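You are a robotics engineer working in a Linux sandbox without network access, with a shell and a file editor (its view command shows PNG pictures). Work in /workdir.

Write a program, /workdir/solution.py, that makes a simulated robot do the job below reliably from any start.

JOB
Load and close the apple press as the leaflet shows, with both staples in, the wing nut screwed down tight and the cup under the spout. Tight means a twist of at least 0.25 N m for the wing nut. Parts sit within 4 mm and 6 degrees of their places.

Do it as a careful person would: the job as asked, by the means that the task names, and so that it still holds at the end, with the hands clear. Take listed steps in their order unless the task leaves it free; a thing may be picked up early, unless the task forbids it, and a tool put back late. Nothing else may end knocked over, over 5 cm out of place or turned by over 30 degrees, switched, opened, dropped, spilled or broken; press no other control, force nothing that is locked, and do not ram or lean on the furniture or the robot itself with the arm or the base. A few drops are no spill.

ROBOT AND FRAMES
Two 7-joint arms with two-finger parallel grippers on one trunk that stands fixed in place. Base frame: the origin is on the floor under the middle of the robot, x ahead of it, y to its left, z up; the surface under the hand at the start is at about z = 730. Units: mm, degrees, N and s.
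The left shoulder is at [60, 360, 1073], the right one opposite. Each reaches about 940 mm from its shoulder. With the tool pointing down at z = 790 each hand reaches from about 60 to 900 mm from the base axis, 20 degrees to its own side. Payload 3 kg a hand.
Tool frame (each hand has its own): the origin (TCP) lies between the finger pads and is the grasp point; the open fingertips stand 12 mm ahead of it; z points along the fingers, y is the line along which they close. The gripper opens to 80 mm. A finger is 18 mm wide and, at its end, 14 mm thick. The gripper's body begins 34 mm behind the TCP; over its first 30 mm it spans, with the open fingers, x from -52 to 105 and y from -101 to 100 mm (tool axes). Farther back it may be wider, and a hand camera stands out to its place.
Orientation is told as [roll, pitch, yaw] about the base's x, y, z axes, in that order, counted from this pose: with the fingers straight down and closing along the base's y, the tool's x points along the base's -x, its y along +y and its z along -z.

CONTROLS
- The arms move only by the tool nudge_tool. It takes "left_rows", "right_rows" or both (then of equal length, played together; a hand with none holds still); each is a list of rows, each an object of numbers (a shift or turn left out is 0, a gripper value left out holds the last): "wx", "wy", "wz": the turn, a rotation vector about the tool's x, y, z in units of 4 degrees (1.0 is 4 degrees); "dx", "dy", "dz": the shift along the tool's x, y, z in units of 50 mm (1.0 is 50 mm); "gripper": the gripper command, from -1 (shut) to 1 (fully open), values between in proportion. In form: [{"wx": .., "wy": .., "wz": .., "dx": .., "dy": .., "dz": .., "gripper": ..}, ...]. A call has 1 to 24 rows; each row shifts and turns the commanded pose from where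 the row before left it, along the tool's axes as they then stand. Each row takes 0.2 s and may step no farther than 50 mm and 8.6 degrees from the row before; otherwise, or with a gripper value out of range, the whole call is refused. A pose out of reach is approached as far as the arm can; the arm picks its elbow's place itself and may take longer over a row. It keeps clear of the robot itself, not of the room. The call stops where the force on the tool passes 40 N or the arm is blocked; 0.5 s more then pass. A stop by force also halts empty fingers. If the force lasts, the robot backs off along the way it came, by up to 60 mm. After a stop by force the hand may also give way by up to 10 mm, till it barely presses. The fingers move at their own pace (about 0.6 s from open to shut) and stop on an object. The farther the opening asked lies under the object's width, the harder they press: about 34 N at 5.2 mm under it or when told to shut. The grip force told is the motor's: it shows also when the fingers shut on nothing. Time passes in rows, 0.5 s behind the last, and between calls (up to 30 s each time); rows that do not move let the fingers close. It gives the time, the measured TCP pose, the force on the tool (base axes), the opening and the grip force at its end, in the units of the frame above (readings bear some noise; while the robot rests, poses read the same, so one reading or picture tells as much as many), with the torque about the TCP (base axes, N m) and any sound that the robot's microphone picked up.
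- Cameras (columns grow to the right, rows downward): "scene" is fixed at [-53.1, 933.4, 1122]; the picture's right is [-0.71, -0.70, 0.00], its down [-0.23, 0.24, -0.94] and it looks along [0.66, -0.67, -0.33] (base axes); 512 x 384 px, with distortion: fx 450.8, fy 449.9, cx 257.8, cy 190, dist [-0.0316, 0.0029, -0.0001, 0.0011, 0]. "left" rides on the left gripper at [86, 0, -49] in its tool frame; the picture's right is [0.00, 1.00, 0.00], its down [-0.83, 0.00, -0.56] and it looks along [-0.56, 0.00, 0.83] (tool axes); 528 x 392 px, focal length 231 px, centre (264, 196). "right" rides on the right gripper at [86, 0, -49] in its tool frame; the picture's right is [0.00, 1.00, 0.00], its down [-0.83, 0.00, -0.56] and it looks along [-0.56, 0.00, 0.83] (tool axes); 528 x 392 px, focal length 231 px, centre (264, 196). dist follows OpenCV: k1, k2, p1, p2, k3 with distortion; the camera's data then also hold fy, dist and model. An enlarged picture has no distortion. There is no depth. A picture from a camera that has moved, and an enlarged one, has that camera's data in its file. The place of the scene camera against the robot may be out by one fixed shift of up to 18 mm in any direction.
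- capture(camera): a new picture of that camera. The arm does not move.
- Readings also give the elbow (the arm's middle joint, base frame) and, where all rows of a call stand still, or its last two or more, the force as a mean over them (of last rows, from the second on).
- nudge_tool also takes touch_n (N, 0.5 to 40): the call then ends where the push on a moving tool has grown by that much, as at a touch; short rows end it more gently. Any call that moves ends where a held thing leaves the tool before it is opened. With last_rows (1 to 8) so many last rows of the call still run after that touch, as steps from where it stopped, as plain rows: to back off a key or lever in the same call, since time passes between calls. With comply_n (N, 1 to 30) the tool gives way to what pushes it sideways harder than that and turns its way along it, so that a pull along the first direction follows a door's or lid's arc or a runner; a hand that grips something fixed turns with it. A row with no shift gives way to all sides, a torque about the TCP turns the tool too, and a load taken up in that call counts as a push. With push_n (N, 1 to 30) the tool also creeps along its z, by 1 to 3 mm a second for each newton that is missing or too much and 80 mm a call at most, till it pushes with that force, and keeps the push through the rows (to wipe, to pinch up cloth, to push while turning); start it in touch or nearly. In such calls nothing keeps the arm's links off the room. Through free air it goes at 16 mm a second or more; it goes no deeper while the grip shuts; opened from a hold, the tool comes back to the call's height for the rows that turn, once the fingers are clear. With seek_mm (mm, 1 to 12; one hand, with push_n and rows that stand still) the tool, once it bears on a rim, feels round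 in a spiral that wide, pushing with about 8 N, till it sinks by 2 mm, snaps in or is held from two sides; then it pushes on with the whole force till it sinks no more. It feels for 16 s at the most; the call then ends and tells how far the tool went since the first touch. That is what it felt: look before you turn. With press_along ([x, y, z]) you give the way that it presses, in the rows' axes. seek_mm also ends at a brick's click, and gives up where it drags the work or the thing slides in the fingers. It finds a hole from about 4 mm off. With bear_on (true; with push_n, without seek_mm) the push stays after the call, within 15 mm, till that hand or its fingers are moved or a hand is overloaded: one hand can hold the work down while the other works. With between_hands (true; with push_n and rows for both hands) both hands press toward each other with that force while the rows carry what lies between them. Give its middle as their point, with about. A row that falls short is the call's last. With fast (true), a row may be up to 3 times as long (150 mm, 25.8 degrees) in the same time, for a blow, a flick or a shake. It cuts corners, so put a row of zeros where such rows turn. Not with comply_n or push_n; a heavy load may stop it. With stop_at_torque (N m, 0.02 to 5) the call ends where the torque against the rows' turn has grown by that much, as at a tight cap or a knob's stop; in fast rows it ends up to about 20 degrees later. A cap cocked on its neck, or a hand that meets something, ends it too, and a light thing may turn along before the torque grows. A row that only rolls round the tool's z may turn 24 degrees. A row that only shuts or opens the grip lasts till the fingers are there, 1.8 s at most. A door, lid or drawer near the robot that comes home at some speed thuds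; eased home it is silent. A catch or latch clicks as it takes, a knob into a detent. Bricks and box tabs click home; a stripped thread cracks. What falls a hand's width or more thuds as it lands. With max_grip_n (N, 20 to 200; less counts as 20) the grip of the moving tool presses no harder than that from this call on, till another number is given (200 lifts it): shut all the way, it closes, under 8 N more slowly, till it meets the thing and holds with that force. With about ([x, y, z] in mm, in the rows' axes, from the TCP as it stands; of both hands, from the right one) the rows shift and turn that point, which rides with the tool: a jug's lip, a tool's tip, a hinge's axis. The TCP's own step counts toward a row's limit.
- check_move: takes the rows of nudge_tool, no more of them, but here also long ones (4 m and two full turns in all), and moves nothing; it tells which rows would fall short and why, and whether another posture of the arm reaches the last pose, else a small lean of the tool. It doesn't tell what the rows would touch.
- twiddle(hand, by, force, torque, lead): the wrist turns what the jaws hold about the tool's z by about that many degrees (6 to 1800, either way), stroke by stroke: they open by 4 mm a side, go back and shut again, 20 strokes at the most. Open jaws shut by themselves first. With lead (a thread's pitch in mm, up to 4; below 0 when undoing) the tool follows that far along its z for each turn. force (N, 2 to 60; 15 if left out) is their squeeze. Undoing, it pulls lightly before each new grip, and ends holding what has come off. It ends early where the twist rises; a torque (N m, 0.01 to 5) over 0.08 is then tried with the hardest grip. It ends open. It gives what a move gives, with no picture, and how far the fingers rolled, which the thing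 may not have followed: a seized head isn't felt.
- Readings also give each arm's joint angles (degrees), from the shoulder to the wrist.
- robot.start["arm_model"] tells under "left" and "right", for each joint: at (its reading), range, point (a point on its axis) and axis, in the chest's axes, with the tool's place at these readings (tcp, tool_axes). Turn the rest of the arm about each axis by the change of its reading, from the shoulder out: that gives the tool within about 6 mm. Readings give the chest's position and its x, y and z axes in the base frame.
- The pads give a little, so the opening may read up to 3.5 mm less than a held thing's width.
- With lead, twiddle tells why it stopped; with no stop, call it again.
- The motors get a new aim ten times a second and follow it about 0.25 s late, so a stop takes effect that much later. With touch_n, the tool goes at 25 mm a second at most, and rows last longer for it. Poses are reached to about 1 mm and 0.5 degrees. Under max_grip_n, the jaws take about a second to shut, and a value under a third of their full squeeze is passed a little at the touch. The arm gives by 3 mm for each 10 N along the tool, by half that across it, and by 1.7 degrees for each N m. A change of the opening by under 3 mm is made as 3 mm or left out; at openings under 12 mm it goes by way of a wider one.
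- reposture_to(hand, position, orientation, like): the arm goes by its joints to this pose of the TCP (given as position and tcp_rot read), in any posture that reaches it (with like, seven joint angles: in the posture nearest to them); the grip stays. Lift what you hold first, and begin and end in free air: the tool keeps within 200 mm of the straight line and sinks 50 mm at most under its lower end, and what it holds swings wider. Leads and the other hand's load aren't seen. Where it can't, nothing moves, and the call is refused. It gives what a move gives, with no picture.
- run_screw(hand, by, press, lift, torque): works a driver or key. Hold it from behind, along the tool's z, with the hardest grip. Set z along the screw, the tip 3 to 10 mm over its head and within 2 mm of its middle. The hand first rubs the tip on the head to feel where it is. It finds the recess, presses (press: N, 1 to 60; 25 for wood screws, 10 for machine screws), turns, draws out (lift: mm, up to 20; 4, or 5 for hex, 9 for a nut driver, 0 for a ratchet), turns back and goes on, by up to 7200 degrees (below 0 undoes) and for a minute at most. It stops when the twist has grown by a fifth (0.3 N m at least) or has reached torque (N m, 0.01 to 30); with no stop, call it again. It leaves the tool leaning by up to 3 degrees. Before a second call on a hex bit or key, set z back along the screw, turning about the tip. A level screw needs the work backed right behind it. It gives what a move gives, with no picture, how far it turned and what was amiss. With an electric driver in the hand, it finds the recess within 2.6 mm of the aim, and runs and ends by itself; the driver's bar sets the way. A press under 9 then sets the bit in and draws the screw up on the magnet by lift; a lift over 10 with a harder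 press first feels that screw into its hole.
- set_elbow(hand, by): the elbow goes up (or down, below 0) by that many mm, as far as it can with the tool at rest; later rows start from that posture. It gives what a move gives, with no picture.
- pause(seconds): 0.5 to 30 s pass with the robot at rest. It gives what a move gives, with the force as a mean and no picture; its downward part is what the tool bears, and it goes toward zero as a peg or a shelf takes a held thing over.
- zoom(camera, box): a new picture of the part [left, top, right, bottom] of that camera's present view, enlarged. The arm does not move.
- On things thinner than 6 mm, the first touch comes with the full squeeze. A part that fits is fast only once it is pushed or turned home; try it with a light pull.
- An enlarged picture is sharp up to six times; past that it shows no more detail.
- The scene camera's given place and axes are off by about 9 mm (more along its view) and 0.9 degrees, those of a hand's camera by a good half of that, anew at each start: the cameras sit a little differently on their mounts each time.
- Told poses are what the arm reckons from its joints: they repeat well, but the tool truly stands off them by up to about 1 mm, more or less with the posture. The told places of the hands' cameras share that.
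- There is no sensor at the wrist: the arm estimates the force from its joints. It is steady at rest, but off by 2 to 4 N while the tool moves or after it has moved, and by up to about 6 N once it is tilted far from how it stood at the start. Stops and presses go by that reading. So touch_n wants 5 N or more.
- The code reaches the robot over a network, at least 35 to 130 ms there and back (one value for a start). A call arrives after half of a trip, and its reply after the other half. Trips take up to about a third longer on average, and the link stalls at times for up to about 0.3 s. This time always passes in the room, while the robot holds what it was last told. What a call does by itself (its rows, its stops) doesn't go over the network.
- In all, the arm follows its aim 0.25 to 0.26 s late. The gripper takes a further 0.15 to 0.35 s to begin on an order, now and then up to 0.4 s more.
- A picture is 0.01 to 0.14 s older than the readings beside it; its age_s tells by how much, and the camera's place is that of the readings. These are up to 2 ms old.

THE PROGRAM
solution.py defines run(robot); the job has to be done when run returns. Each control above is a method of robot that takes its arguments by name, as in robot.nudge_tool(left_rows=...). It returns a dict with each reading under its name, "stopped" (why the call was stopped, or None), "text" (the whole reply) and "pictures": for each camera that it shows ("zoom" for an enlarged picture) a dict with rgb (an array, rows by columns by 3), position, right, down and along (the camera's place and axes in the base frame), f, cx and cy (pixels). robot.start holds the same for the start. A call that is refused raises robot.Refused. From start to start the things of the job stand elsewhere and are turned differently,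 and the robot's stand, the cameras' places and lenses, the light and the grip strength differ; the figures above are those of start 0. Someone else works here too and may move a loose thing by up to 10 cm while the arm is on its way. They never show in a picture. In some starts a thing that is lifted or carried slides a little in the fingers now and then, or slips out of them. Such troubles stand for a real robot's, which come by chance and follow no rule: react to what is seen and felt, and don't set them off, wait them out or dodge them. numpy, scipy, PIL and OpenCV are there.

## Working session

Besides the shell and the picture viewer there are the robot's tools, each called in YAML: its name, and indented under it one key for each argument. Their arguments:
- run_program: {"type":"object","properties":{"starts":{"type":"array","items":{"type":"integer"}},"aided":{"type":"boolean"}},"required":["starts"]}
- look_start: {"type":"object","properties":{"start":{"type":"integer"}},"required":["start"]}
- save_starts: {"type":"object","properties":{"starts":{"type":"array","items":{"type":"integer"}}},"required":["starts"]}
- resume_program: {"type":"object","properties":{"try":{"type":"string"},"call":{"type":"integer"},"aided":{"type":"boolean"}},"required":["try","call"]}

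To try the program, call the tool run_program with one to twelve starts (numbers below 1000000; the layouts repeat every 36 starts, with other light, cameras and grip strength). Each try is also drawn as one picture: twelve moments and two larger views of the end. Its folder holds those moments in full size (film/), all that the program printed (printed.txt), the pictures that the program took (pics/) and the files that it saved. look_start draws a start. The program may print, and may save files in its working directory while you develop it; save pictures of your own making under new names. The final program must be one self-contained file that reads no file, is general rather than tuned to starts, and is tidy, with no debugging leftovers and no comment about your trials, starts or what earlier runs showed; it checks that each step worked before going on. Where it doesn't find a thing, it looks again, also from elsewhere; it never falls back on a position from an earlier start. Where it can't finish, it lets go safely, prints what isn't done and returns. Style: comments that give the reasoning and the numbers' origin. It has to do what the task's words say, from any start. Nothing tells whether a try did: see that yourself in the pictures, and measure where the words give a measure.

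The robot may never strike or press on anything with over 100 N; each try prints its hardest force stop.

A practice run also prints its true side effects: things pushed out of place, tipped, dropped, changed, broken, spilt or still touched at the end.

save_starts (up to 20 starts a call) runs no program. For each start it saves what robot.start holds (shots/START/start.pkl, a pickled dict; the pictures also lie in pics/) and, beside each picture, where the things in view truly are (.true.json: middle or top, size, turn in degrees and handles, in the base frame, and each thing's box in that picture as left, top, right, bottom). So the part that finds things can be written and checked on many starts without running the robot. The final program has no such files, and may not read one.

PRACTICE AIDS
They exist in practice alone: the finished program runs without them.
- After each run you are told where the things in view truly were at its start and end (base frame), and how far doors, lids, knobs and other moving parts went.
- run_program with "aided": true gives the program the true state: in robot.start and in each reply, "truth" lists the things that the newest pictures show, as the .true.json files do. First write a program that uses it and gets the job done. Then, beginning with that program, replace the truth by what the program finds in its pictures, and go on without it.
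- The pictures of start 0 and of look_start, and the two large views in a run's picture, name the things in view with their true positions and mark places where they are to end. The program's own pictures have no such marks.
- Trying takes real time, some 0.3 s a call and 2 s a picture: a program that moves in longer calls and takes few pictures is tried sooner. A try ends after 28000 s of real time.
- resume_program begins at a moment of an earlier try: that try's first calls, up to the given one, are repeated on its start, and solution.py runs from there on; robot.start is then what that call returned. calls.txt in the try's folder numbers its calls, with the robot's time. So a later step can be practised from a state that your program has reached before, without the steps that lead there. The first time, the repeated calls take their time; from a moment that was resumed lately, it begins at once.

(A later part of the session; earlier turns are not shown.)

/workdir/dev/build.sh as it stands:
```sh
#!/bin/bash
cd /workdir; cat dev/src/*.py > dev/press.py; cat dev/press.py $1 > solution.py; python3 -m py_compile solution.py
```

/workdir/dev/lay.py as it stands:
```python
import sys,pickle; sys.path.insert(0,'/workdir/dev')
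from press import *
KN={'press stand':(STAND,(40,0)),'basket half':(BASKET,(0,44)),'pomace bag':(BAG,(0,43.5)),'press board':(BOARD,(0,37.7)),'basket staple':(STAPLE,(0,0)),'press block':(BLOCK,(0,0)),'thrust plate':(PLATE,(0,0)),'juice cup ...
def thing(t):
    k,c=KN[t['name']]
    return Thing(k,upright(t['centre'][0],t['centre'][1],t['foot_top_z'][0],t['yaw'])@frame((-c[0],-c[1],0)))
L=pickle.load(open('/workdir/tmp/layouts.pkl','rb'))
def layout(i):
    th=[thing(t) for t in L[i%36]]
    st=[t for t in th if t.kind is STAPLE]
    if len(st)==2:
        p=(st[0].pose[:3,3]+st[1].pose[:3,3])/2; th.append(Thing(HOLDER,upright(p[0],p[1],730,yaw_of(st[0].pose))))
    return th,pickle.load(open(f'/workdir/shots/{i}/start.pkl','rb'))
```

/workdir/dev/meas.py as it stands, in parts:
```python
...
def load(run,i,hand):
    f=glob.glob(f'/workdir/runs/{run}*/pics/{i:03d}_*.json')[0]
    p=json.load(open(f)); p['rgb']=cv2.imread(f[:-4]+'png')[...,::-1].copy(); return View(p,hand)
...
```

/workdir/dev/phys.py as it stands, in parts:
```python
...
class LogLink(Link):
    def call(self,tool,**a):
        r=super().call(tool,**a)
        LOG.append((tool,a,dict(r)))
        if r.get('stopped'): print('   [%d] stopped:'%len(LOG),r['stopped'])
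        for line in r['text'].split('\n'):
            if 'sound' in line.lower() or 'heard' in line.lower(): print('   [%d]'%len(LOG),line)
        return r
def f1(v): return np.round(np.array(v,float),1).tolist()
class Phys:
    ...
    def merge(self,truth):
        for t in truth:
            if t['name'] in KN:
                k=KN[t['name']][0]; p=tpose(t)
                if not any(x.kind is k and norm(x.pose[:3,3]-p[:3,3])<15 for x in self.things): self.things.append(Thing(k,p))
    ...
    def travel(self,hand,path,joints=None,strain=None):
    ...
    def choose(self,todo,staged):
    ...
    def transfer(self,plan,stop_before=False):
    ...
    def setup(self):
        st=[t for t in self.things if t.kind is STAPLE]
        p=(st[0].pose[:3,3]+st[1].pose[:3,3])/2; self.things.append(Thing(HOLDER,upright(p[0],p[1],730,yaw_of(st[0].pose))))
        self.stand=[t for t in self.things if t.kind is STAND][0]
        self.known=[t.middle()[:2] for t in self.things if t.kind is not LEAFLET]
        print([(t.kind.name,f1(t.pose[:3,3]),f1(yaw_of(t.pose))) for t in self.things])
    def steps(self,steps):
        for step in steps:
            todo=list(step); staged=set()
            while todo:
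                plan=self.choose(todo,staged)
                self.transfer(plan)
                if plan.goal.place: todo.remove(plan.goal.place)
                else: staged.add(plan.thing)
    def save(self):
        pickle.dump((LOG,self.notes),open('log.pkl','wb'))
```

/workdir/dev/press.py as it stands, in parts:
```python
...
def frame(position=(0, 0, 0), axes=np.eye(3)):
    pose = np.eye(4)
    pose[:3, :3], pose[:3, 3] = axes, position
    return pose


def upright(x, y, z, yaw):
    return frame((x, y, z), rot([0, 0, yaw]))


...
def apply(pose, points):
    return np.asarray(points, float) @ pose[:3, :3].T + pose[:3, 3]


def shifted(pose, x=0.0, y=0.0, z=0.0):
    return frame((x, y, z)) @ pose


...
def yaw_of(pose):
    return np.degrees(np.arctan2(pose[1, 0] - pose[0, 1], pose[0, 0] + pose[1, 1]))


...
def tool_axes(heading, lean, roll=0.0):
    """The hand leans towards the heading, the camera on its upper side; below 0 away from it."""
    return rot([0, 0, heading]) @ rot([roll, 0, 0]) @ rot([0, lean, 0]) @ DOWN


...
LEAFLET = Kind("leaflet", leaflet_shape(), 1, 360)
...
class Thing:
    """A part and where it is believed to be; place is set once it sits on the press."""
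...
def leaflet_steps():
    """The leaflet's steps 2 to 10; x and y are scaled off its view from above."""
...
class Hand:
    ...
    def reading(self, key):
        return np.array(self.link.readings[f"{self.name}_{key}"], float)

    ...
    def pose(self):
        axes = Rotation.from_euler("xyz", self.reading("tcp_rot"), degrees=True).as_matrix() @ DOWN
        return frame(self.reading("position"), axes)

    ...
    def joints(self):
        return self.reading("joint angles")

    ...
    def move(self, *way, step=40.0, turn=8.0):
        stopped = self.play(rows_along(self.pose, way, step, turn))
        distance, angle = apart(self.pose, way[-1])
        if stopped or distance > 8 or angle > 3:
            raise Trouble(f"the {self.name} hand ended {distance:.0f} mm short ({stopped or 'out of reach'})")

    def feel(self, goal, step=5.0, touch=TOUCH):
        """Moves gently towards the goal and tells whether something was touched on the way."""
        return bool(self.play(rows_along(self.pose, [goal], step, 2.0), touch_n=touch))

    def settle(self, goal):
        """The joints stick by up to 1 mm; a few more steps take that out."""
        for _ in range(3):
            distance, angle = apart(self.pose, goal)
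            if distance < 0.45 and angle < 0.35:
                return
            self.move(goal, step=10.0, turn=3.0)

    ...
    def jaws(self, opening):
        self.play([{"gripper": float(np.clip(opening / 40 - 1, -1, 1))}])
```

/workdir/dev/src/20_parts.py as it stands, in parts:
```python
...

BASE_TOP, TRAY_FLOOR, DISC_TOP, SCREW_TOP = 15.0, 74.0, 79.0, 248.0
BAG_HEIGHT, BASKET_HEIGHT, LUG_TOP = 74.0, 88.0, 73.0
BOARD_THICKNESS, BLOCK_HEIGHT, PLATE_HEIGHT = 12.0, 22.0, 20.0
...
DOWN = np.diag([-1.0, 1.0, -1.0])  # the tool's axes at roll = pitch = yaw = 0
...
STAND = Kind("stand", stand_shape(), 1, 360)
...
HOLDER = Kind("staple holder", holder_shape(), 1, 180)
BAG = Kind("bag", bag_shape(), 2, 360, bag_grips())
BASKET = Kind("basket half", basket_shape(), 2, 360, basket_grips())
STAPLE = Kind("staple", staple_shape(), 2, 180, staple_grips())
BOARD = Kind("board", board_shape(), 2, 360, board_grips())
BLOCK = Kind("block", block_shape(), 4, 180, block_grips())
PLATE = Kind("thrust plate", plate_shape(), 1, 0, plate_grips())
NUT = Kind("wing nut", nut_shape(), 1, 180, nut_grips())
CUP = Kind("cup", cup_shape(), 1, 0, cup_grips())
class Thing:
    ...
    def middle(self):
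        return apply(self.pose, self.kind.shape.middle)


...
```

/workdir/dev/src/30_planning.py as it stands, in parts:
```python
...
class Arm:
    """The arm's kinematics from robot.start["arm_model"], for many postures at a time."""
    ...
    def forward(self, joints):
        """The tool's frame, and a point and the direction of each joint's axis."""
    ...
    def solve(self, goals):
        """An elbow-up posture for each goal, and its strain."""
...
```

run_program:
  starts: [3]
  aided: true

```text
start 3: the program ran to its end; ended at 5 s after 5 calls; force stops 0; side effects: none; picture: runs/011_start3/film.png
truly, at the start (base frame, mm): press stand middle [405.0, 205.0, 854.0], turned 171.0 degrees; basket half middle [409.0, 539.0, 774.0], turned -81.0 degrees; pomace bag middle [876.0, 292.0, 767.0], turned -150.0 degrees; press board middle [643.0, -98.0, 744.0], turned -99.0 degrees; basket staple middle [677.0, 644.0, 764.0], turned -96.0 degrees; press block middle [385.0, -64.0, 741.0], turned 169.0 degrees; press block middle [671.0, -249.0, 741.0], turned 137.0 degrees; basket half middle [594.0, 468.0, 774.0], turned -115.0 degrees; pomace bag middle [792.0, 487.0, 767.0], turned 94.0 degrees; press board middle [764.0, -52.0, 744.0], turned -88.0 degrees; basket staple middle [615.0, 651.0, 764.0], turned -96.0 degrees; press block middle [625.0, 99.0, 741.0], turned -175.0 degrees; press block middle [385.0, -220.0, 741.0], turned 164.0 degrees; thrust plate middle [551.0, -292.0, 740.0], turned 153.0 degrees; juice cup middle [590.0, 786.0, 752.0], turned 38.0 degrees; wing nut middle [769.0, -270.0, 745.0], turned -82.0 degrees
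truly, at the end (base frame, mm): press stand middle [405.0, 205.0, 854.0], turned 171.0 degrees; basket half middle [409.0, 539.0, 774.0], turned -81.0 degrees; pomace bag middle [876.0, 292.0, 767.0], turned -150.0 degrees; press board middle [643.0, -98.0, 744.0], turned -99.0 degrees; basket staple middle [677.0, 644.0, 764.0], turned -96.0 degrees; press block middle [385.0, -64.0, 741.0], turned 169.0 degrees; press block middle [671.0, -249.0, 741.0], turned 137.0 degrees; basket half middle [594.0, 468.0, 774.0], turned -115.0 degrees; pomace bag middle [792.0, 487.0, 767.0], turned 94.0 degrees; press board middle [764.0, -52.0, 744.0], turned -88.0 degrees; basket staple middle [615.0, 651.0, 764.0], turned -96.0 degrees; press block middle [625.0, 99.0, 741.0], turned -175.0 degrees; press block middle [385.0, -220.0, 741.0], turned 164.0 degrees; thrust plate middle [551.0, -292.0, 740.0], turned 153.0 degrees; juice cup middle [590.0, 786.0, 752.0], turned 38.0 degrees; wing nut middle [769.0, -270.0, 745.0], turned -82.0 degrees
TROUBLE the right hand ended 195 mm short (out of reach)
```

```bash
cd /workdir; cat > dev/e1.py <<'E'
def run(robot):
    job=Phys(robot)
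    try:
        h=job.hands['right']
        for p,l in [((480,-200,1100),-20),((560,-200,1250),-50),((560,-330,1330),-50),((480,-250,1100),0)]:
            job.travel(h,[frame(p,tool_axes(0,l))]); job.merge(job.link.call('capture',camera='right')['truth'])
        if not any(t.kind is LEAFLET for t in job.things): job.things.append(Thing(LEAFLET,upright(917,-128,730,-90)))
        job.setup()
        job.steps(leaflet_steps()[:7])
    except Trouble as e: print('TROUBLE',e)
    finally: job.save()
E
cat dev/phys.py dev/e1.py > tmp/x.py; dev/build.sh tmp/x.py; python3 - <<'E'
import sys; sys.path.insert(0,'dev')
from lay import *
th,s=layout(3); a=Arm(s,'right')
print(a.solve([frame(p,tool_axes(0,l)) for p,l in [((480,-200,1100),-20),((560,-200,1250),-50),((560,-330,1330),-50),((480,-250,1100),0)]]))
for h,sd in (('left',1),('right',-1)): print(Arm(s,h).solve([frame((270,620*sd,1100),tool_axes(50*sd,0))]),Arm(s,h).low,Arm(s,h).high)
E
```

```text
(array([[ 20.06352136, -27.4503596 ,   2.50790094, 147.852571  ,
         -9.65734514,  41.4176642 ,  28.72894748],
       [ 13.62694137, -27.55662134,   4.11744523, 138.25260706,
        -30.62960485,  23.89763092,  41.20912398],
       [  2.83163536, -33.69844205,   0.7618317 , 133.72046755,
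         -4.78935373,  30.13197297,   6.70963917],
       [ 13.23241697, -20.98521637,   1.31026704, 136.43735287,
          0.51108152,  64.54729175,  14.25728115]]), array([0.03673344, 0.11497638, 0.01265834, 0.0123018 ]))
(array([[-46.29496988, -40.46448505,  -4.11482764, 151.282486  ,
         -2.84907378,  69.12776789,   1.56728722]]), array([0.07041522])) [-164.  -99. -164.   36. -164.  -33. -209.] [164.  99. 164. 174. 164. 179. 119.]
(array([[-46.35400276, -40.50697894,  -4.11901711, 151.31011027,
         -2.87246413,  69.15100035,   1.55752441]]), array([0.07055629])) [-164.  -99. -164.   36. -164.  -33. -209.] [164.  99. 164. 174. 164. 179. 119.]
```

run_program:
  starts: [3]
  aided: true

```text
start 3: the program ran to its end; ended at 526 s after 398 calls; force stops 0; side effects: none; picture: runs/012_start3/film.png
truly, at the start (base frame, mm): press stand middle [405.0, 205.0, 854.0], turned 171.0 degrees; basket half middle [409.0, 539.0, 774.0], turned -81.0 degrees; pomace bag middle [876.0, 292.0, 767.0], turned -150.0 degrees; press board middle [643.0, -98.0, 744.0], turned -99.0 degrees; basket staple middle [677.0, 644.0, 764.0], turned -96.0 degrees; press block middle [385.0, -64.0, 741.0], turned 169.0 degrees; press block middle [671.0, -249.0, 741.0], turned 137.0 degrees; basket half middle [594.0, 468.0, 774.0], turned -115.0 degrees; pomace bag middle [792.0, 487.0, 767.0], turned 94.0 degrees; press board middle [764.0, -52.0, 744.0], turned -88.0 degrees; basket staple middle [615.0, 651.0, 764.0], turned -96.0 degrees; press block middle [625.0, 99.0, 741.0], turned -175.0 degrees; press block middle [385.0, -220.0, 741.0], turned 164.0 degrees; thrust plate middle [551.0, -292.0, 740.0], turned 153.0 degrees; juice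 cup middle [590.0, 786.0, 752.0], turned 38.0 degrees; wing nut middle [769.0, -270.0, 745.0], turned -82.0 degrees
truly, at the end (base frame, mm): press stand middle [405.0, 205.0, 854.0], turned 171.0 degrees; basket half middle [452.0, 242.0, 850.0], turned -9.0 degrees; pomace bag middle [438.0, 158.0, 847.0], turned 171.0 degrees; press board middle [440.0, 161.0, 898.0], turned 171.0 degrees; basket staple middle [539.0, 183.0, 880.0], turned 169.0 degrees; press block middle [484.0, 193.0, 907.0], turned 172.0 degrees; press block middle [440.0, 169.0, 929.0], turned 81.0 degrees; basket half middle [438.0, 155.0, 850.0], turned 171.0 degrees; pomace bag middle [451.0, 241.0, 847.0], turned -8.0 degrees; press board middle [450.0, 236.0, 898.0], turned -9.0 degrees; basket staple middle [351.0, 213.0, 880.0], turned 170.0 degrees; press block middle [406.0, 204.0, 907.0], turned 172.0 degrees; press block middle [450.0, 229.0, 929.0], turned -99.0 degrees; thrust plate middle [444.0, 198.0, 950.0], turned 141.0 degrees; juice cup middle [590.0, 786.0, 752.0], turned 38.0 degrees; wing nut middle [769.0, -270.0, 745.0], turned -82.0 degrees
.2, 228.4, 917.0] grip [0.0, 26.0, 17.4]
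    joints [62.7, 52.3, 3.8, 75.8, -16.9, 68.2, -32.1] planned [63.9, 52.3, 2.2, 76.1, -15.8, 67.9, -32.5] reach True
    342 hover dev [-0.0, -0.0, 0.0] yaw 0.0 tilt 0 z [730.0, 752.0] F [3.0, 0.8, 1.6] w 49.9 t 450.4
    348 around dev [-0.0, -0.0, 0.0] yaw 0.0 tilt 0 z [730.0, 752.0] F [1.3, 0.7, 1.2] w 49.9 t 456.1
    width 24.0 expected 24 force 23.8
    351 lifted dev [0.9, -0.1, 0.1] yaw 0.0 tilt 0 z [770.0, 792.0] F [2.2, -0.2, 0.7] w 24.0 t 459.2
    354 outside dev [0.8, 0.0, 0.7] yaw 0.3 tilt 0 z [933.0, 955.0] F [0.4, -0.1, -0.7] w 24.0 t 467.4
    359 above dev [-0.6, -0.3, 0.0] yaw 0.0 tilt 0 z [932.0, 954.0] F [0.5, 0.3, -1.2] w 24.0 t 470.8
   [361] stopped: stopped in row 8 (left hand): the force on the tool changed by as much as was asked; the commanded pose now lies on the row's line, as far along as the tool got
    touched True dz [0.9, 0.1, 0.7]
    362 down dev [-0.7, 0.7, 1.0] yaw 0.0 tilt 0 z [918.0, 940.0] F [1.0, 1.4, 1.6] w 24.0 t 474.1
    364 open dev [-0.7, 0.7, 1.0] yaw 0.0 tilt 0 z [918.0, 940.0] F [0.9, 1.5, 1.1] w 33.9 t 475.2
    366 left dev [-0.7, 0.7, 1.0] yaw 0.0 tilt 0 z [918.0, 940.0] F [0.5, -0.1, -0.5] w 33.9 t 476.6
366 == thrust plate right lean 0 cost 0.4 place [444.5, 198.7, 939.0] grip [0.0, 0.0, 19.5]
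    joints [4.4, 20.5, 3.1, 137.4, -3.3, 22.2, -142.3] planned [7.1, 20.2, 0.7, 137.7, -0.6, 22.2, -144.7] reach True
    374 hover dev [0.0, 0.0, 0.0] yaw 0.0 tilt 0 z [730.0, 750.0] F [0.1, 0.0, 0.2] w 60.0 t 498.4
    380 around dev [0.0, 0.0, 0.0] yaw 0.0 tilt 0 z [730.0, 750.0] F [0.9, 0.6, 0.2] w 60.0 t 504.1
    width 33.9 expected 34 force 24.0
    383 lifted dev [0.3, 0.5, 0.2] yaw -0.0 tilt 0 z [770.0, 790.0] F [1.3, 0.5, -3.5] w 33.9 t 507.4
    386 outside dev [-0.0, -0.1, -0.3] yaw -0.0 tilt 0 z [986.0, 1007.0] F [1.3, 0.7, -2.5] w 33.9 t 515.2
    391 above dev [-0.2, -0.5, 0.0] yaw 0.0 tilt 0 z [986.0, 1007.0] F [0.1, -0.6, -2.6] w 33.9 t 518.7
   [393] stopped: stopped in row 9 (right hand): the force on the tool changed by as much as was asked; the commanded pose now lies on the row's line, as far along as the tool got
    touched True dz [-0.5, -0.5, 1.0]
    394 down dev [-0.1, 0.9, 1.0] yaw 0.0 tilt 0 z [940.0, 960.0] F [0.4, 0.4, -2.5] w 33.9 t 524.0
    396 open dev [-0.1, 0.9, 1.0] yaw 0.0 tilt 0 z [940.0, 960.0] F [0.6, 0.3, -0.2] w 43.8 t 525.0
    398 left dev [-0.1, 0.9, 1.0] yaw 0.0 tilt 0 z [940.0, 960.0] F [1.1, -0.7, -1.0] w 43.8 t 526.4
```

```bash
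cd /workdir; grep -v -E "hover|around|outside|above|joints|stopped" runs/012_start3/printed.txt | cut -c1-150 | tail -n +2; grep -E "joints" runs/012_start3/printed.txt | cut -c1-150 | head -8; ls runs/012_start3 runs/012_start3/pics | head -20
```

```text
8 == bag left lean -15 cost 1.3 place [444.5, 198.7, 809.0] grip [26.0, 42.5, 59.9]
    width 55.4 expected 54.96427659884722 force 23.8
    21 lifted dev [0.1, 0.6, -1.3] yaw 1.0 tilt 0 z [769.0, 844.0] F [2.6, 1.8, -4.9] w 55.4 t 33.1
    touched True dz [-0.2, -0.1, 0.9]
    32 down dev [-0.4, 0.2, 1.0] yaw 0.0 tilt 0 z [810.0, 884.0] F [2.4, 2.0, -3.5] w 55.4 t 48.2
    34 open dev [-0.4, 0.2, 1.0] yaw 0.0 tilt 0 z [810.0, 884.0] F [2.5, 1.8, -0.3] w 65.4 t 49.6
    36 left dev [-0.4, 0.2, 1.0] yaw 0.0 tilt 0 z [810.0, 884.0] F [1.6, 1.7, -1.6] w 65.4 t 51.1
36 == bag left lean -15 cost 4.2 table [716.2, 345.7, 730.0] grip [0.0, 43.5, 59.9]
    width 57.3 expected 57.0 force 24.0
    50 lifted dev [-0.5, -1.1, -0.5] yaw -0.0 tilt 0 z [769.0, 843.0] F [2.5, 0.3, -4.2] w 57.3 t 72.2
    touched True dz [0.3, -0.3, 0.4]
    60 down dev [0.5, 0.9, 0.0] yaw -0.0 tilt 0 z [730.0, 804.0] F [1.3, 1.1, -2.0] w 57.3 t 82.8
    62 open dev [0.5, 0.9, 0.0] yaw -0.0 tilt 0 z [730.0, 804.0] F [1.2, 1.4, 0.6] w 67.4 t 84.0
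    64 left dev [0.5, 0.9, 0.0] yaw -0.0 tilt 0 z [730.0, 804.0] F [2.0, 1.0, 1.1] w 67.4 t 85.4
64 == bag left lean 15 cost 1.5 place [444.5, 198.7, 809.0] grip [-26.0, 42.5, 59.9]
    width 55.8 expected 54.96427659884722 force 24.1
    77 lifted dev [-0.2, -0.1, -0.5] yaw 0.0 tilt 0 z [769.0, 844.0] F [0.7, 2.1, -4.1] w 55.8 t 100.1
    touched True dz [0.5, 0.6, 0.9]
    85 down dev [-0.3, -0.3, 1.0] yaw -0.0 tilt 0 z [810.0, 884.0] F [1.0, 1.7, -2.5] w 55.8 t 114.1
    87 open dev [0.4, -0.2, 1.0] yaw -180.0 tilt 0 z [810.0, 884.0] F [1.5, 1.4, 0.8] w 65.8 t 115.1
    89 left dev [0.4, -0.2, 1.0] yaw -180.0 tilt 0 z [810.0, 884.0] F [1.6, 0.6, -1.3] w 65.8 t 116.5
89 == basket half left lean 45 cost 3.4 place [444.5, 198.7, 804.0] grip [-22.3, 76.8, 85.8]
    width 9.4 expected 8 force 23.2
    99 lifted dev [2.8, 0.9, -0.9] yaw 2.0 tilt 0 z [770.0, 859.0] F [0.3, 1.9, -4.2] w 9.4 t 129.5
    touched True dz [0.5, 0.1, 9.5]
    107 down dev [-0.3, -0.8, 8.0] yaw -0.0 tilt 1 z [812.0, 903.0] F [1.1, 1.7, -0.2] w 9.4 t 143.1
    109 open dev [-0.3, -0.8, 2.0] yaw -0.0 tilt 0 z [806.0, 894.0] F [1.2, 1.8, -1.3] w 19.4 t 144.3
    111 left dev [-0.3, -0.8, 2.0] yaw -0.0 tilt 0 z [806.0, 894.0] F [0.5, 1.5, -1.3] w 19.4 t 145.8
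111 == basket half left lean 45 cost 4.5 place [444.5, 198.7, 804.0] grip [-22.3, 76.8, 85.8]
    width 9.6 expected 8 force 23.9
    124 lifted dev [-2.5, -0.8, -1.0] yaw -2.1 tilt 0 z [768.0, 857.0] F [1.5, -0.3, -2.4] w 9.4 t 159.9
    touched True dz [-0.3, -0.8, 9.4]
    133 down dev [0.3, 0.8, 2.0] yaw -180.0 tilt 0 z [806.0, 894.0] F [1.1, 2.8, -2.6] w 9.4 t 169.8
    135 open dev [0.3, 0.7, 2.0] yaw 1.0 tilt 0 z [806.0, 894.0] F [1.3, 2.1, -0.8] w 19.5 t 171.0
    137 left dev [0.3, 0.7, 2.0] yaw 1.0 tilt 0 z [806.0, 894.0] F [0.7, 0.3, -1.0] w 19.5 t 172.4
137 == staple left lean 0 cost 0.4 place [538.3, 183.9, 847.0] grip [-2.0, 0.0, 53.0]
    width 22.1 expected 22 force 24.1
    151 lifted dev [1.2, 0.1, -0.6] yaw 0.0 tilt 0 z [773.0, 834.0] F [2.4, 0.1, -0.6] w 22.1 t 190.4
    touched True dz [0.3, 0.2, 32.6]
    159 down dev [0.4, -0.1, 33.0] yaw -0.0 tilt 1 z [880.0, 940.0] F [0.8, -0.3, 0.9] w 22.1 t 200.7
    161 open dev [0.9, 3.1, 31.0] yaw -0.0 tilt 5 z [878.0, 940.0] F [1.0, -0.4, 0.4] w 32.0 t 201.9
    163 left dev [2.7, 10.4, 22.0] yaw 2.0 tilt 23 z [869.0, 937.0] F [2.7, 1.0, -0.5] w 32.0 t 203.4
163 == staple left lean 20 cost 1.0 place [350.7, 213.6, 847.0] grip [-2.0, 0.0, 55.4]
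    width 22.1 expected 22 force 24.0
    176 lifted dev [0.7, -1.1, -0.2] yaw 0.0 tilt 0 z [774.0, 835.0] F [1.5, 0.6, 0.7] w 22.1 t 222.0
    touched True dz [-0.1, 0.3, 2.4]
    187 down dev [0.7, -0.3, 3.0] yaw -0.0 tilt 0 z [850.0, 910.0] F [1.8, 0.9, 1.4] w 22.1 t 236.9
    189 open dev [0.7, -0.3, 3.0] yaw -0.0 tilt 0 z [850.0, 910.0] F [1.6, 0.8, 1.1] w 32.0 t 237.9
    191 left dev [0.7, -0.3, 3.0] yaw -0.0 tilt 0 z [850.0, 910.0] F [0.0, -0.1, -1.0] w 32.0 t 239.3
191 == board left lean 0 cost 0.8 place [444.5, 198.7, 883.0] grip [0.0, 40.0, 26.0]
    width 39.7 expected 39.5 force 23.6
    203 lifted dev [-0.2, -0.0, -0.1] yaw -0.0 tilt 0 z [770.0, 798.0] F [0.5, 2.0, -1.6] w 39.7 t 257.1
    touched True dz [0.5, -0.5, 1.1]
    212 down dev [-0.5, 0.4, 1.0] yaw -0.0 tilt 0 z [884.0, 912.0] F [-0.2, -0.1, 2.1] w 39.7 t 270.9
    214 open dev [-0.5, 0.4, 1.0] yaw -0.0 tilt 0 z [884.0, 912.0] F [0.3, -0.4, 1.4] w 49.6 t 272.0
    216 left dev [-0.5, 0.4, 1.0] yaw -0.0 tilt 0 z [884.0, 912.0] F [0.6, 1.7, -0.9] w 49.6 t 273.4
216 == board right lean 0 cost 1.1 place [444.5, 198.7, 883.0] grip [0.0, 40.0, 26.0]
    width 39.7 expected 39.5 force 24.2
    232 lifted dev [0.9, -0.7, 0.2] yaw -0.0 tilt 0 z [770.0, 798.0] F [0.3, 0.6, -2.6] w 39.7 t 297.0
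    touched True dz [0.6, 0.2, 0.7]
    243 down dev [-0.4, -0.0, 1.0] yaw 0.0 tilt 0 z [884.0, 912.0] F [0.2, 0.1, 0.6] w 39.7 t 313.6
    245 open dev [-0.4, -0.0, 1.0] yaw 0.0 tilt 0 z [884.0, 912.0] F [0.3, 0.3, 0.7] w 49.6 t 314.8
    247 left dev [-0.4, -0.0, 1.0] yaw 0.0 tilt 0 z [884.0, 912.0] F [-0.1, 0.6, -0.6] w 49.6 t 316.2
247 == block left lean 45 cost 1.5 place [405.0, 205.0, 895.0] grip [0.0, 14.0, 17.8]
    width 24.0 expected 24 force 24.4
    263 lifted dev [0.6, 0.0, -0.6] yaw 0.0 tilt 0 z [769.0, 791.0] F [2.8, 0.8, 1.0] w 24.0 t 343.9
    touched True dz [0.1, -0.6, 0.9]
    273 down dev [-0.2, 1.0, 1.0] yaw -0.0 tilt 0 z [896.0, 918.0] F [1.4, 0.5, 2.9] w 24.0 t 356.4
    275 open dev [-0.2, 1.0, 1.0] yaw -0.0 tilt 0 z [896.0, 918.0] F [1.2, 0.7, 2.8] w 33.9 t 357.5
    277 left dev [-0.2, 1.0, 1.0] yaw -0.0 tilt 0 z [896.0, 918.0] F [1.9, -1.9, 1.3] w 33.9 t 358.9
277 == block left lean 35 cost 1.7 place [484.0, 192.5, 895.0] grip [0.0, 14.0, 18.0]
    width 24.0 expected 24 force 24.4
    288 lifted dev [0.1, 0.2, -0.3] yaw 0.0 tilt 0 z [770.0, 792.0] F [2.9, -1.0, 1.7] w 24.0 t 372.4
    touched True dz [-0.5, 0.3, 1.2]
    298 down dev [0.1, -0.5, 1.0] yaw 1.0 tilt 0 z [896.0, 918.0] F [1.8, 0.8, 1.3] w 24.0 t 383.8
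    300 open dev [0.1, -0.5, 1.0] yaw 1.0 tilt 0 z [896.0, 918.0] F [1.8, 0.9, 1.5] w 33.9 t 384.9
    302 left dev [0.1, -0.5, 1.0] yaw 1.0 tilt 0 z [896.0, 918.0] F [2.8, -0.5, 0.3] w 33.9 t 386.3
302 == block right lean 20 cost 1.4 place [439.8, 169.1, 917.0] grip [0.0, -26.0, 17.4]
    width 24.0 expected 24 force 23.7
    318 lifted dev [0.2, -0.9, 0.0] yaw 0.0 tilt 0 z [770.0, 792.0] F [1.1, 0.7, -2.5] w 24.0 t 411.4
    touched True dz [-0.1, -0.4, 0.7]
    329 down dev [-0.1, -0.2, 1.0] yaw 0.0 tilt 0 z [918.0, 940.0] F [0.7, 0.6, -0.9] w 24.0 t 425.7
    331 open dev [-0.1, -0.2, 1.0] yaw 0.0 tilt 0 z [918.0, 940.0] F [0.7, 0.5, -1.0] w 33.9 t 426.8
    333 left dev [-0.1, -0.2, 1.0] yaw 0.0 tilt 0 z [918.0, 940.0] F [-0.3, 0.7, -1.1] w 33.9 t 428.2
333 == block left lean 20 cost 1.4 place [449.2, 228.4, 917.0] grip [0.0, 26.0, 17.4]
    width 24.0 expected 24 force 23.8
    351 lifted dev [0.9, -0.1, 0.1] yaw 0.0 tilt 0 z [770.0, 792.0] F [2.2, -0.2, 0.7] w 24.0 t 459.2
    touched True dz [0.9, 0.1, 0.7]
    362 down dev [-0.7, 0.7, 1.0] yaw 0.0 tilt 0 z [918.0, 940.0] F [1.0, 1.4, 1.6] w 24.0 t 474.1
    364 open dev [-0.7, 0.7, 1.0] yaw 0.0 tilt 0 z [918.0, 940.0] F [0.9, 1.5, 1.1] w 33.9 t 475.2
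    366 left dev [-0.7, 0.7, 1.0] yaw 0.0 tilt 0 z [918.0, 940.0] F [0.5, -0.1, -0.5] w 33.9 t 476.6
366 == thrust plate right lean 0 cost 0.4 place [444.5, 198.7, 939.0] grip [0.0, 0.0, 19.5]
    width 33.9 expected 34 force 24.0
    383 lifted dev [0.3, 0.5, 0.2] yaw -0.0 tilt 0 z [770.0, 790.0] F [1.3, 0.5, -3.5] w 33.9 t 507.4
    touched True dz [-0.5, -0.5, 1.0]
    394 down dev [-0.1, 0.9, 1.0] yaw 0.0 tilt 0 z [940.0, 960.0] F [0.4, 0.4, -2.5] w 33.9 t 524.0
    396 open dev [-0.1, 0.9, 1.0] yaw 0.0 tilt 0 z [940.0, 960.0] F [0.6, 0.3, -0.2] w 43.8 t 525.0
    398 left dev [-0.1, 0.9, 1.0] yaw 0.0 tilt 0 z [940.0, 960.0] F [1.1, -0.7, -1.0] w 43.8 t 526.4
    joints [-21.2, 53.3, 9.2, 70.4, 8.6, 59.8, -106.0] planned [-15.6, 53.1, 1.0, 69.8, 15.9, 61.0, -109.2] reach True
    joints [11.9, 61.1, -9.6, 59.7, -1.1, 47.5, 38.8] planned [6.9, 61.0, -1.2, 59.1, -10.4, 48.2, 42.5] reach True
    joints [2.8, 49.9, -2.0, 73.6, 9.6, 69.8, 27.3] planned [0.7, 50.1, 0.9, 73.4, 7.5, 69.6, 27.9] reach True
    joints [-14.1, 35.6, -9.9, 99.5, 43.3, 79.0, 35.9] planned [-23.2, 34.9, 1.1, 100.4, 38.1, 75.6, 38.8] reach True
    joints [-8.5, 9.4, -6.3, 142.5, -56.5, 55.0, -35.0] planned [-12.6, 9.1, -2.2, 142.6, -56.9, 55.6, -34.6] reach True
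    joints [-26.4, 39.0, 1.8, 95.9, -1.9, 45.3, -119.4] planned [-23.4, 38.9, -1.7, 96.1, 1.5, 45.0, -121.7] reach True
    joints [-31.5, 36.8, -0.2, 97.8, 18.8, 59.3, 40.8] planned [-31.0, 36.6, -0.7, 98.0, 18.9, 59.4, 40.7] reach True
    joints [36.2, 53.2, 2.4, 74.9, -2.7, 51.7, 30.6] planned [36.6, 53.4, 2.0, 74.8, -2.1, 51.9, 30.1] reach True
runs/012_start3:
calls.txt
film
film.png
log.pkl
pics
printed.txt
solution.py

runs/012_start3/pics:
000_left.json
000_left.png
000_right.json
000_right.png
000_scene.json
000_scene.png
002_right.json
002_right.png
005_right.json
005_right.png
```

View /workdir/runs/012_start3/film.png

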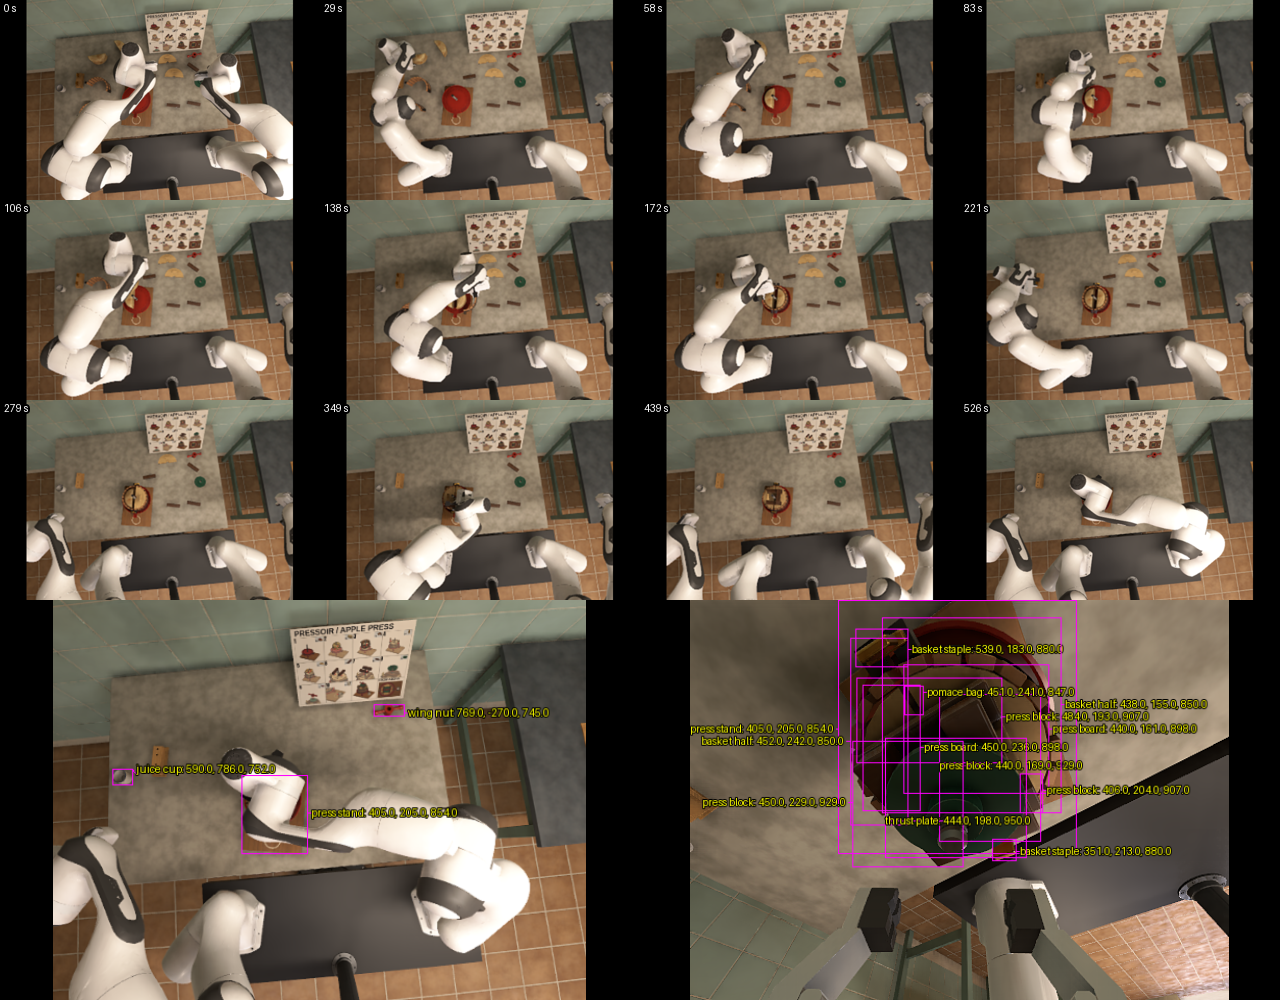

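```bash
cd /workdir; sed -i 's/BASE_TOP, TRAY_FLOOR, DISC_TOP, SCREW_TOP = 15.0, 74.0, 79.0, 248.0/BASE_TOP, TRAY_FLOOR, DISC_TOP, SCREW_TOP = 15.0, 76.0, 80.0, 248.0/; s/BAG_HEIGHT, BASKET_HEIGHT, LUG_TOP = 74.0, 88.0, 73.0/BAG_HEIGHT, BASKET_HEIGHT, LUG_TOP = 74.0, 88.0, 74.0/' dev/src/20_parts.py
python3 - <<'E' > tmp/state.py
import sys,pickle; sys.path.insert(0,'/workdir/dev')
import numpy as np
LOG,notes=pickle.load(open('runs/012_start3/log.pkl','rb'))
s=pickle.load(open('shots/3/start.pkl','rb'))
print('START=',repr({k:np.array(s[k]).tolist() if k!='arm_model' else {h:{a:np.array(b).tolist() for a,b in m.items()} for h,m in s[k].items()} for k in ('arm_model','chest position','chest axes')}))
print('THINGS=',repr([(n,np.round(p,4).tolist()) for n,p in notes[-1][5]]))
E
cat > dev/e1.py <<'E'
def resume(robot):
    for k,v in START.items(): robot.start.setdefault(k,v)
    robot.start['truth']=[]
    job=Phys(robot); kinds={k.name:k for k in (STAND,LEAFLET,HOLDER,BAG,BASKET,STAPLE,BOARD,BLOCK,PLATE,NUT,CUP)}
    job.things=[Thing(kinds[n],np.array(p)) for n,p in THINGS]
    job.stand=[t for t in job.things if t.kind is STAND][0]; job.known=[t.middle()[:2] for t in job.things]
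    for t in job.things:
        if t.kind is PLATE: t.pose=job.stand.pose@upright(0,0,210,0)
    return job
def run(robot):
    job=resume(robot)
    try:
        plan=job.choose(leaflet_steps()[7],set())
        hand,tool=job.transfer(plan,stop_before=True); nut=plan.thing
        def rep(tag): 
            print(len(LOG),tag,'tcp',f1(apply(inv(job.stand.pose),hand.pose[:3,3])),'yaw',f1(yaw_of(hand.pose@frame(axes=DOWN))),'F',f1(hand.reading('wrist_force')),'T',hand.reading('wrist_torque'),'q7',hand.joints[6],'w',hand.width)
        def truth():
            r=job.link.call('capture',camera=hand.name); print('     ',[(t['name'][:5],t['centre'],t['yaw'],t['tilt'],t['foot_top_z']) for t in r['truth'] if t['name'] in('wing nut','thrust plate')])
        def roll(deg,each=15,**k):
            n=int(np.ceil(abs(deg)/each)); r=job.link.call('nudge_tool',**{hand.name+'_rows':[{'wz':deg/n/4}]*n},**k); print('     ',r['text'].split('time_s')[0].strip()[:300]); return r
        rep('above'); print('axis7',hand.arm.forward(hand.joints[None])[2][0,6])
        sign=np.sign(hand.arm.forward(hand.joints[None])[2][0,6]@hand.pose[:3,2])
        roll(sign*((-45-sign*100)-hand.joints[6])); rep('wound back')
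        tool=frame(tool[:3,3],hand.pose[:3,:3]); hand.settle(shifted(tool,z=10)); truth()
        print(hand.feel(shifted(tool,z=-10),step=1.0,touch=5)); rep('touch'); truth()
        for k in range(14):
            for j in range(2):
                r=roll(90,push_n=5,stop_at_torque=0.4); rep('turned')
                if r['stopped']: break
            truth()
            if r['stopped']: break
            down=hand.pose; hand.jaws(52); hand.move(shifted(down,z=26)); 
            if k<2: truth()
            roll(-180,22.5); down=down@upright(0,0,0,-180); down=frame([*tool[:2,3],down[2,3]],upright(0,0,0,yaw_of(down@frame(axes=DOWN)))[:3,:3]@DOWN)
            hand.move(down); hand.settle(down); hand.jaws(0); rep('regrip')
        job.link.call('pause',seconds=1); rep('end')
    except Trouble as e: print('TROUBLE',e)
    finally: job.save()
E
cat dev/phys.py tmp/state.py dev/e1.py > tmp/x.py; dev/build.sh tmp/x.py; tail -3 runs/012_start3/calls.txt
```

```text
396 525.0 s capture
397 526.4 s nudge_tool
398 526.5 s capture
```

resume_program:
  try: "012_start3"
  call: 397
  aided: true

```text
start 3: the program ran to its end; ended at 542 s after 8 calls; force stops 0; side effects: none; picture: runs/013_start3/film.png
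truly, at the start (base frame, mm): press stand middle [405.0, 205.0, 854.0], turned 171.0 degrees; basket half middle [409.0, 539.0, 774.0], turned -81.0 degrees; pomace bag middle [876.0, 292.0, 767.0], turned -150.0 degrees; press board middle [643.0, -98.0, 744.0], turned -99.0 degrees; basket staple middle [677.0, 644.0, 764.0], turned -96.0 degrees; press block middle [385.0, -64.0, 741.0], turned 169.0 degrees; press block middle [671.0, -249.0, 741.0], turned 137.0 degrees; basket half middle [594.0, 468.0, 774.0], turned -115.0 degrees; pomace bag middle [792.0, 487.0, 767.0], turned 94.0 degrees; press board middle [764.0, -52.0, 744.0], turned -88.0 degrees; basket staple middle [615.0, 651.0, 764.0], turned -96.0 degrees; press block middle [625.0, 99.0, 741.0], turned -175.0 degrees; press block middle [385.0, -220.0, 741.0], turned 164.0 degrees; thrust plate middle [551.0, -292.0, 740.0], turned 153.0 degrees; juice cup middle [590.0, 786.0, 752.0], turned 38.0 degrees; wing nut middle [769.0, -270.0, 745.0], turned -82.0 degrees
truly, at the end (base frame, mm): press stand middle [405.0, 205.0, 854.0], turned 171.0 degrees; basket half middle [452.0, 242.0, 850.0], turned -9.0 degrees; pomace bag middle [438.0, 158.0, 847.0], turned 171.0 degrees; press board middle [440.0, 161.0, 898.0], turned 171.0 degrees; basket staple middle [539.0, 183.0, 880.0], turned 169.0 degrees; press block middle [484.0, 193.0, 907.0], turned 172.0 degrees; press block middle [440.0, 169.0, 929.0], turned 81.0 degrees; basket half middle [438.0, 155.0, 850.0], turned 171.0 degrees; pomace bag middle [451.0, 241.0, 847.0], turned -8.0 degrees; press board middle [450.0, 236.0, 898.0], turned -9.0 degrees; basket staple middle [351.0, 213.0, 880.0], turned 170.0 degrees;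 press block middle [406.0, 204.0, 907.0], turned 172.0 degrees; press block middle [450.0, 229.0, 929.0], turned -99.0 degrees; thrust plate middle [444.0, 198.0, 950.0], turned 141.0 degrees; juice cup middle [590.0, 786.0, 752.0], turned 38.0 degrees; wing nut middle [769.0, -270.0, 745.0], turned -82.0 degrees
0 == wing nut right lean 0 cost 0.7 place [444.5, 198.7, 976.0] grip [0.0, 0.0, 21.0]
    joints [1.2, 48.5, 7.5, 85.1, -7.7, 47.3, -86.5] planned [6.9, 48.3, 0.4, 85.1, -0.4, 46.7, -90.5] reach True
    6 hover dev [0.0, 0.0, 0.0] yaw -0.0 tilt 0 z [730.0, 760.0] F [0.9, 0.4, 0.8] w 61.9 t 538.9
   [8] stopped: stopped in row 7 (right hand): the force on the tool changed by as much as was asked; the commanded pose now lies on the row's line, as far along as the tool got
TROUBLE touch on descent
```

```bash
cd /workdir; python3 - <<'E'
import pickle,numpy as np
LOG,notes=pickle.load(open('runs/013_start3/log.pkl','rb'))
for t,a,r in LOG[-3:]:
    print(t,{k:r.get(k) for k in ('right_position','right_tcp_rot','right_wrist_force','right_wrist_torque')})
print(LOG[-1][2]['text'])
print([(n,np.round(p[:3,3])) for n,p in notes[-1][5] if n in('leaflet','wing nut')])
LOG,notes=pickle.load(open('runs/012_start3/log.pkl','rb'))
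for t,a,r in LOG[:12]:
    if t=='capture': print([x for x in r['truth'] if x['name'] not in ('press stand','basket half','pomace bag','press board','basket staple','press block','thrust plate','juice cup','wing nut')])
E
python3 - <<'E'
import cv2,glob,numpy as np
fs=sorted(glob.glob('/workdir/runs/012_start3/pics/*_right.png'))[1:5]+sorted(glob.glob('/workdir/runs/013_start3/pics/*_right.png'))[-1:]
print(fs)
ims=[cv2.imread(f) for f in fs]; f=cv2.imread('/workdir/runs/013_start3/film.png')[600:,:640]; ims.append(cv2.resize(f,(528,392)))
cv2.imwrite('/workdir/tmp/a.png',np.vstack([np.hstack(ims[:3]),np.hstack(ims[3:])]))
E
```

```text
capture {'right_position': None, 'right_tcp_rot': None, 'right_wrist_force': None, 'right_wrist_torque': None}
nudge_tool {'right_position': [769.4, -269.6, 796.7], 'right_tcp_rot': [-0.1, 0.1, 97.9], 'right_wrist_force': [1.0, -0.1, -0.2], 'right_wrist_torque': [0.13, 0.02, -0.17]}
nudge_tool {'right_position': [768.7, -270.2, 774.7], 'right_tcp_rot': [-0.2, 0.1, 97.9], 'right_wrist_force': [0.3, 1.0, -1.1], 'right_wrist_torque': [0.04, -0.02, -0.09]}
time_s: 541.7
left_position: [269.9, 619.9, 1100.5]
left_tcp_rot: [0.0, -0.3, 50.0]
left_wrist_force: [-0.2, 0.4, 0.8]
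left_wrist_torque: [-0.12, -0.05, 0.01]
left_grip_width: 33.9
left_grip_force: 0.0
left_joint angles: [-46.0, -40.7, -4.3, 151.5, -3.1, 69.0, 1.8]
left_elbow: [-44.0, 261.1, 1365.9]
right_position: [768.7, -270.2, 774.7]
right_tcp_rot: [-0.2, 0.1, 97.9]
right_wrist_force: [0.3, 1.0, -1.1]
right_wrist_torque: [0.04, -0.02, -0.09]
right_grip_width: 61.9
right_grip_force: 0.1
right_joint angles: [1.5, 52.5, 7.1, 83.8, -8.3, 44.0, -86.1]
right_elbow: [360.0, -341.9, 1200.0]
right joints allow a turn about the tool's z of: [230.0, -140.0]
chest position: [-0.2, 0.0, 1073.0]
chest axes: [[1.0, 0.0, 0.0001], [0.0, 1.0, 0.0], [-0.0001, 0.0, 1.0]]
stopped in row 7 (right hand): the force on the tool changed by as much as was asked; the commanded pose now lies on the row's line, as far along as the tool got
[('wing nut', array([ 769., -270.,  730.])), ('leaflet', array([ 917., -128.,  730.]))]
[]
[]
[]
[]
['/workdir/runs/012_start3/pics/002_right.png', '/workdir/runs/012_start3/pics/005_right.png', '/workdir/runs/012_start3/pics/007_right.png', '/workdir/runs/012_start3/pics/010_right.png', '/workdir/runs/013_start3/pics/447_right.png']
```

View /workdir/tmp/a.png

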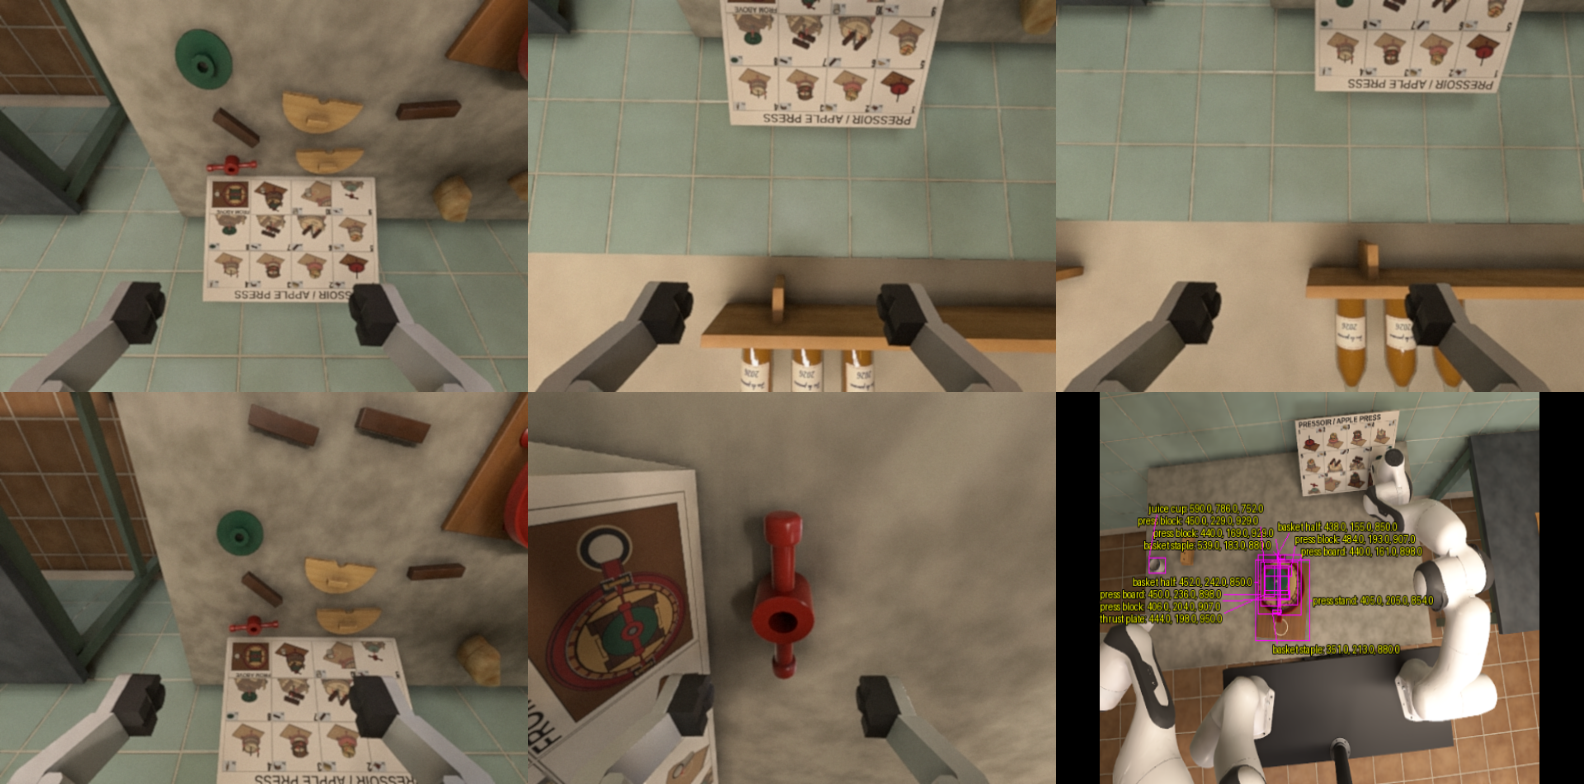

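```bash
cd /workdir; python3 - <<'E'
import json,numpy as np
def ray(f,u,v):
    j=json.load(open(f))
    d=np.array(j['along'])+(u+.5-j['cx'])/j['f']*np.array(j['right'])+(v+.5-j['cy'])/j['f']*np.array(j['down'])
    return np.array(j['position']),d/np.linalg.norm(d)
def tri(*rs):
    A=sum(np.eye(3)-np.outer(d,d) for p,d in rs); b=sum((np.eye(3)-np.outer(d,d))@p for p,d in rs); x=np.linalg.solve(A,b)
    return np.round(x),[round(np.linalg.norm(np.cross(x-p,d)),1) for p,d in rs]
P='runs/012_start3/pics/'
a,b,c,d=[P+n+'_right.json' for n in('002','005','007','010')]; e='runs/013_start3/pics/447_right.json'
def on(r,z=730): return np.round(r[0]+r[1]*(z-r[0][2])/r[1][2])
print('bottom R',on(ray(a,207,177)),on(ray(d,227,637-392)),on(ray(e,696-528,470-392)))
print('bottom L',on(ray(a,374,177)),on(ray(d,395,637-392)))
print('top R',tri(ray(a,203,300),ray(b,730-528,124),ray(c,1315-1056,91)))
print('top L',tri(ray(b,915-528,127),ray(c,1497-1056,92)))
print('shelf front low corner',tri(ray(b,702-528,335),ray(c,1308-1056,285)),'front top',tri(ray(b,701-528,346),ray(c,1307-1056,296)),'back',tri(ray(b,735-528,302),ray(c,1310-1056,268)))
print('bracket tip',tri(ray(b,779-528,276),ray(c,1370-1056,241)))
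E
```

```text
bottom R [ 838. -345.  730.] [ 833. -346.  730.] [ 824. -333.  730.]
bottom L [838.  85. 730.] [836.  84. 730.]
top R (array([ 974., -341.,  998.]), [np.float64(2.8), np.float64(1.1), np.float64(3.2)])
top L (array([ 973.,   81., 1003.]), [np.float64(1.3), np.float64(1.3)])
shelf front low corner (array([ 882., -349., 1409.]), [np.float64(0.0), np.float64(0.0)]) front top (array([ 885., -351., 1428.]), [np.float64(0.2), np.float64(0.2)]) back (array([1124., -353., 1434.]), [np.float64(3.6), np.float64(3.6)])
bracket tip (array([ 974., -222., 1338.]), [np.float64(5.6), np.float64(5.6)])
```

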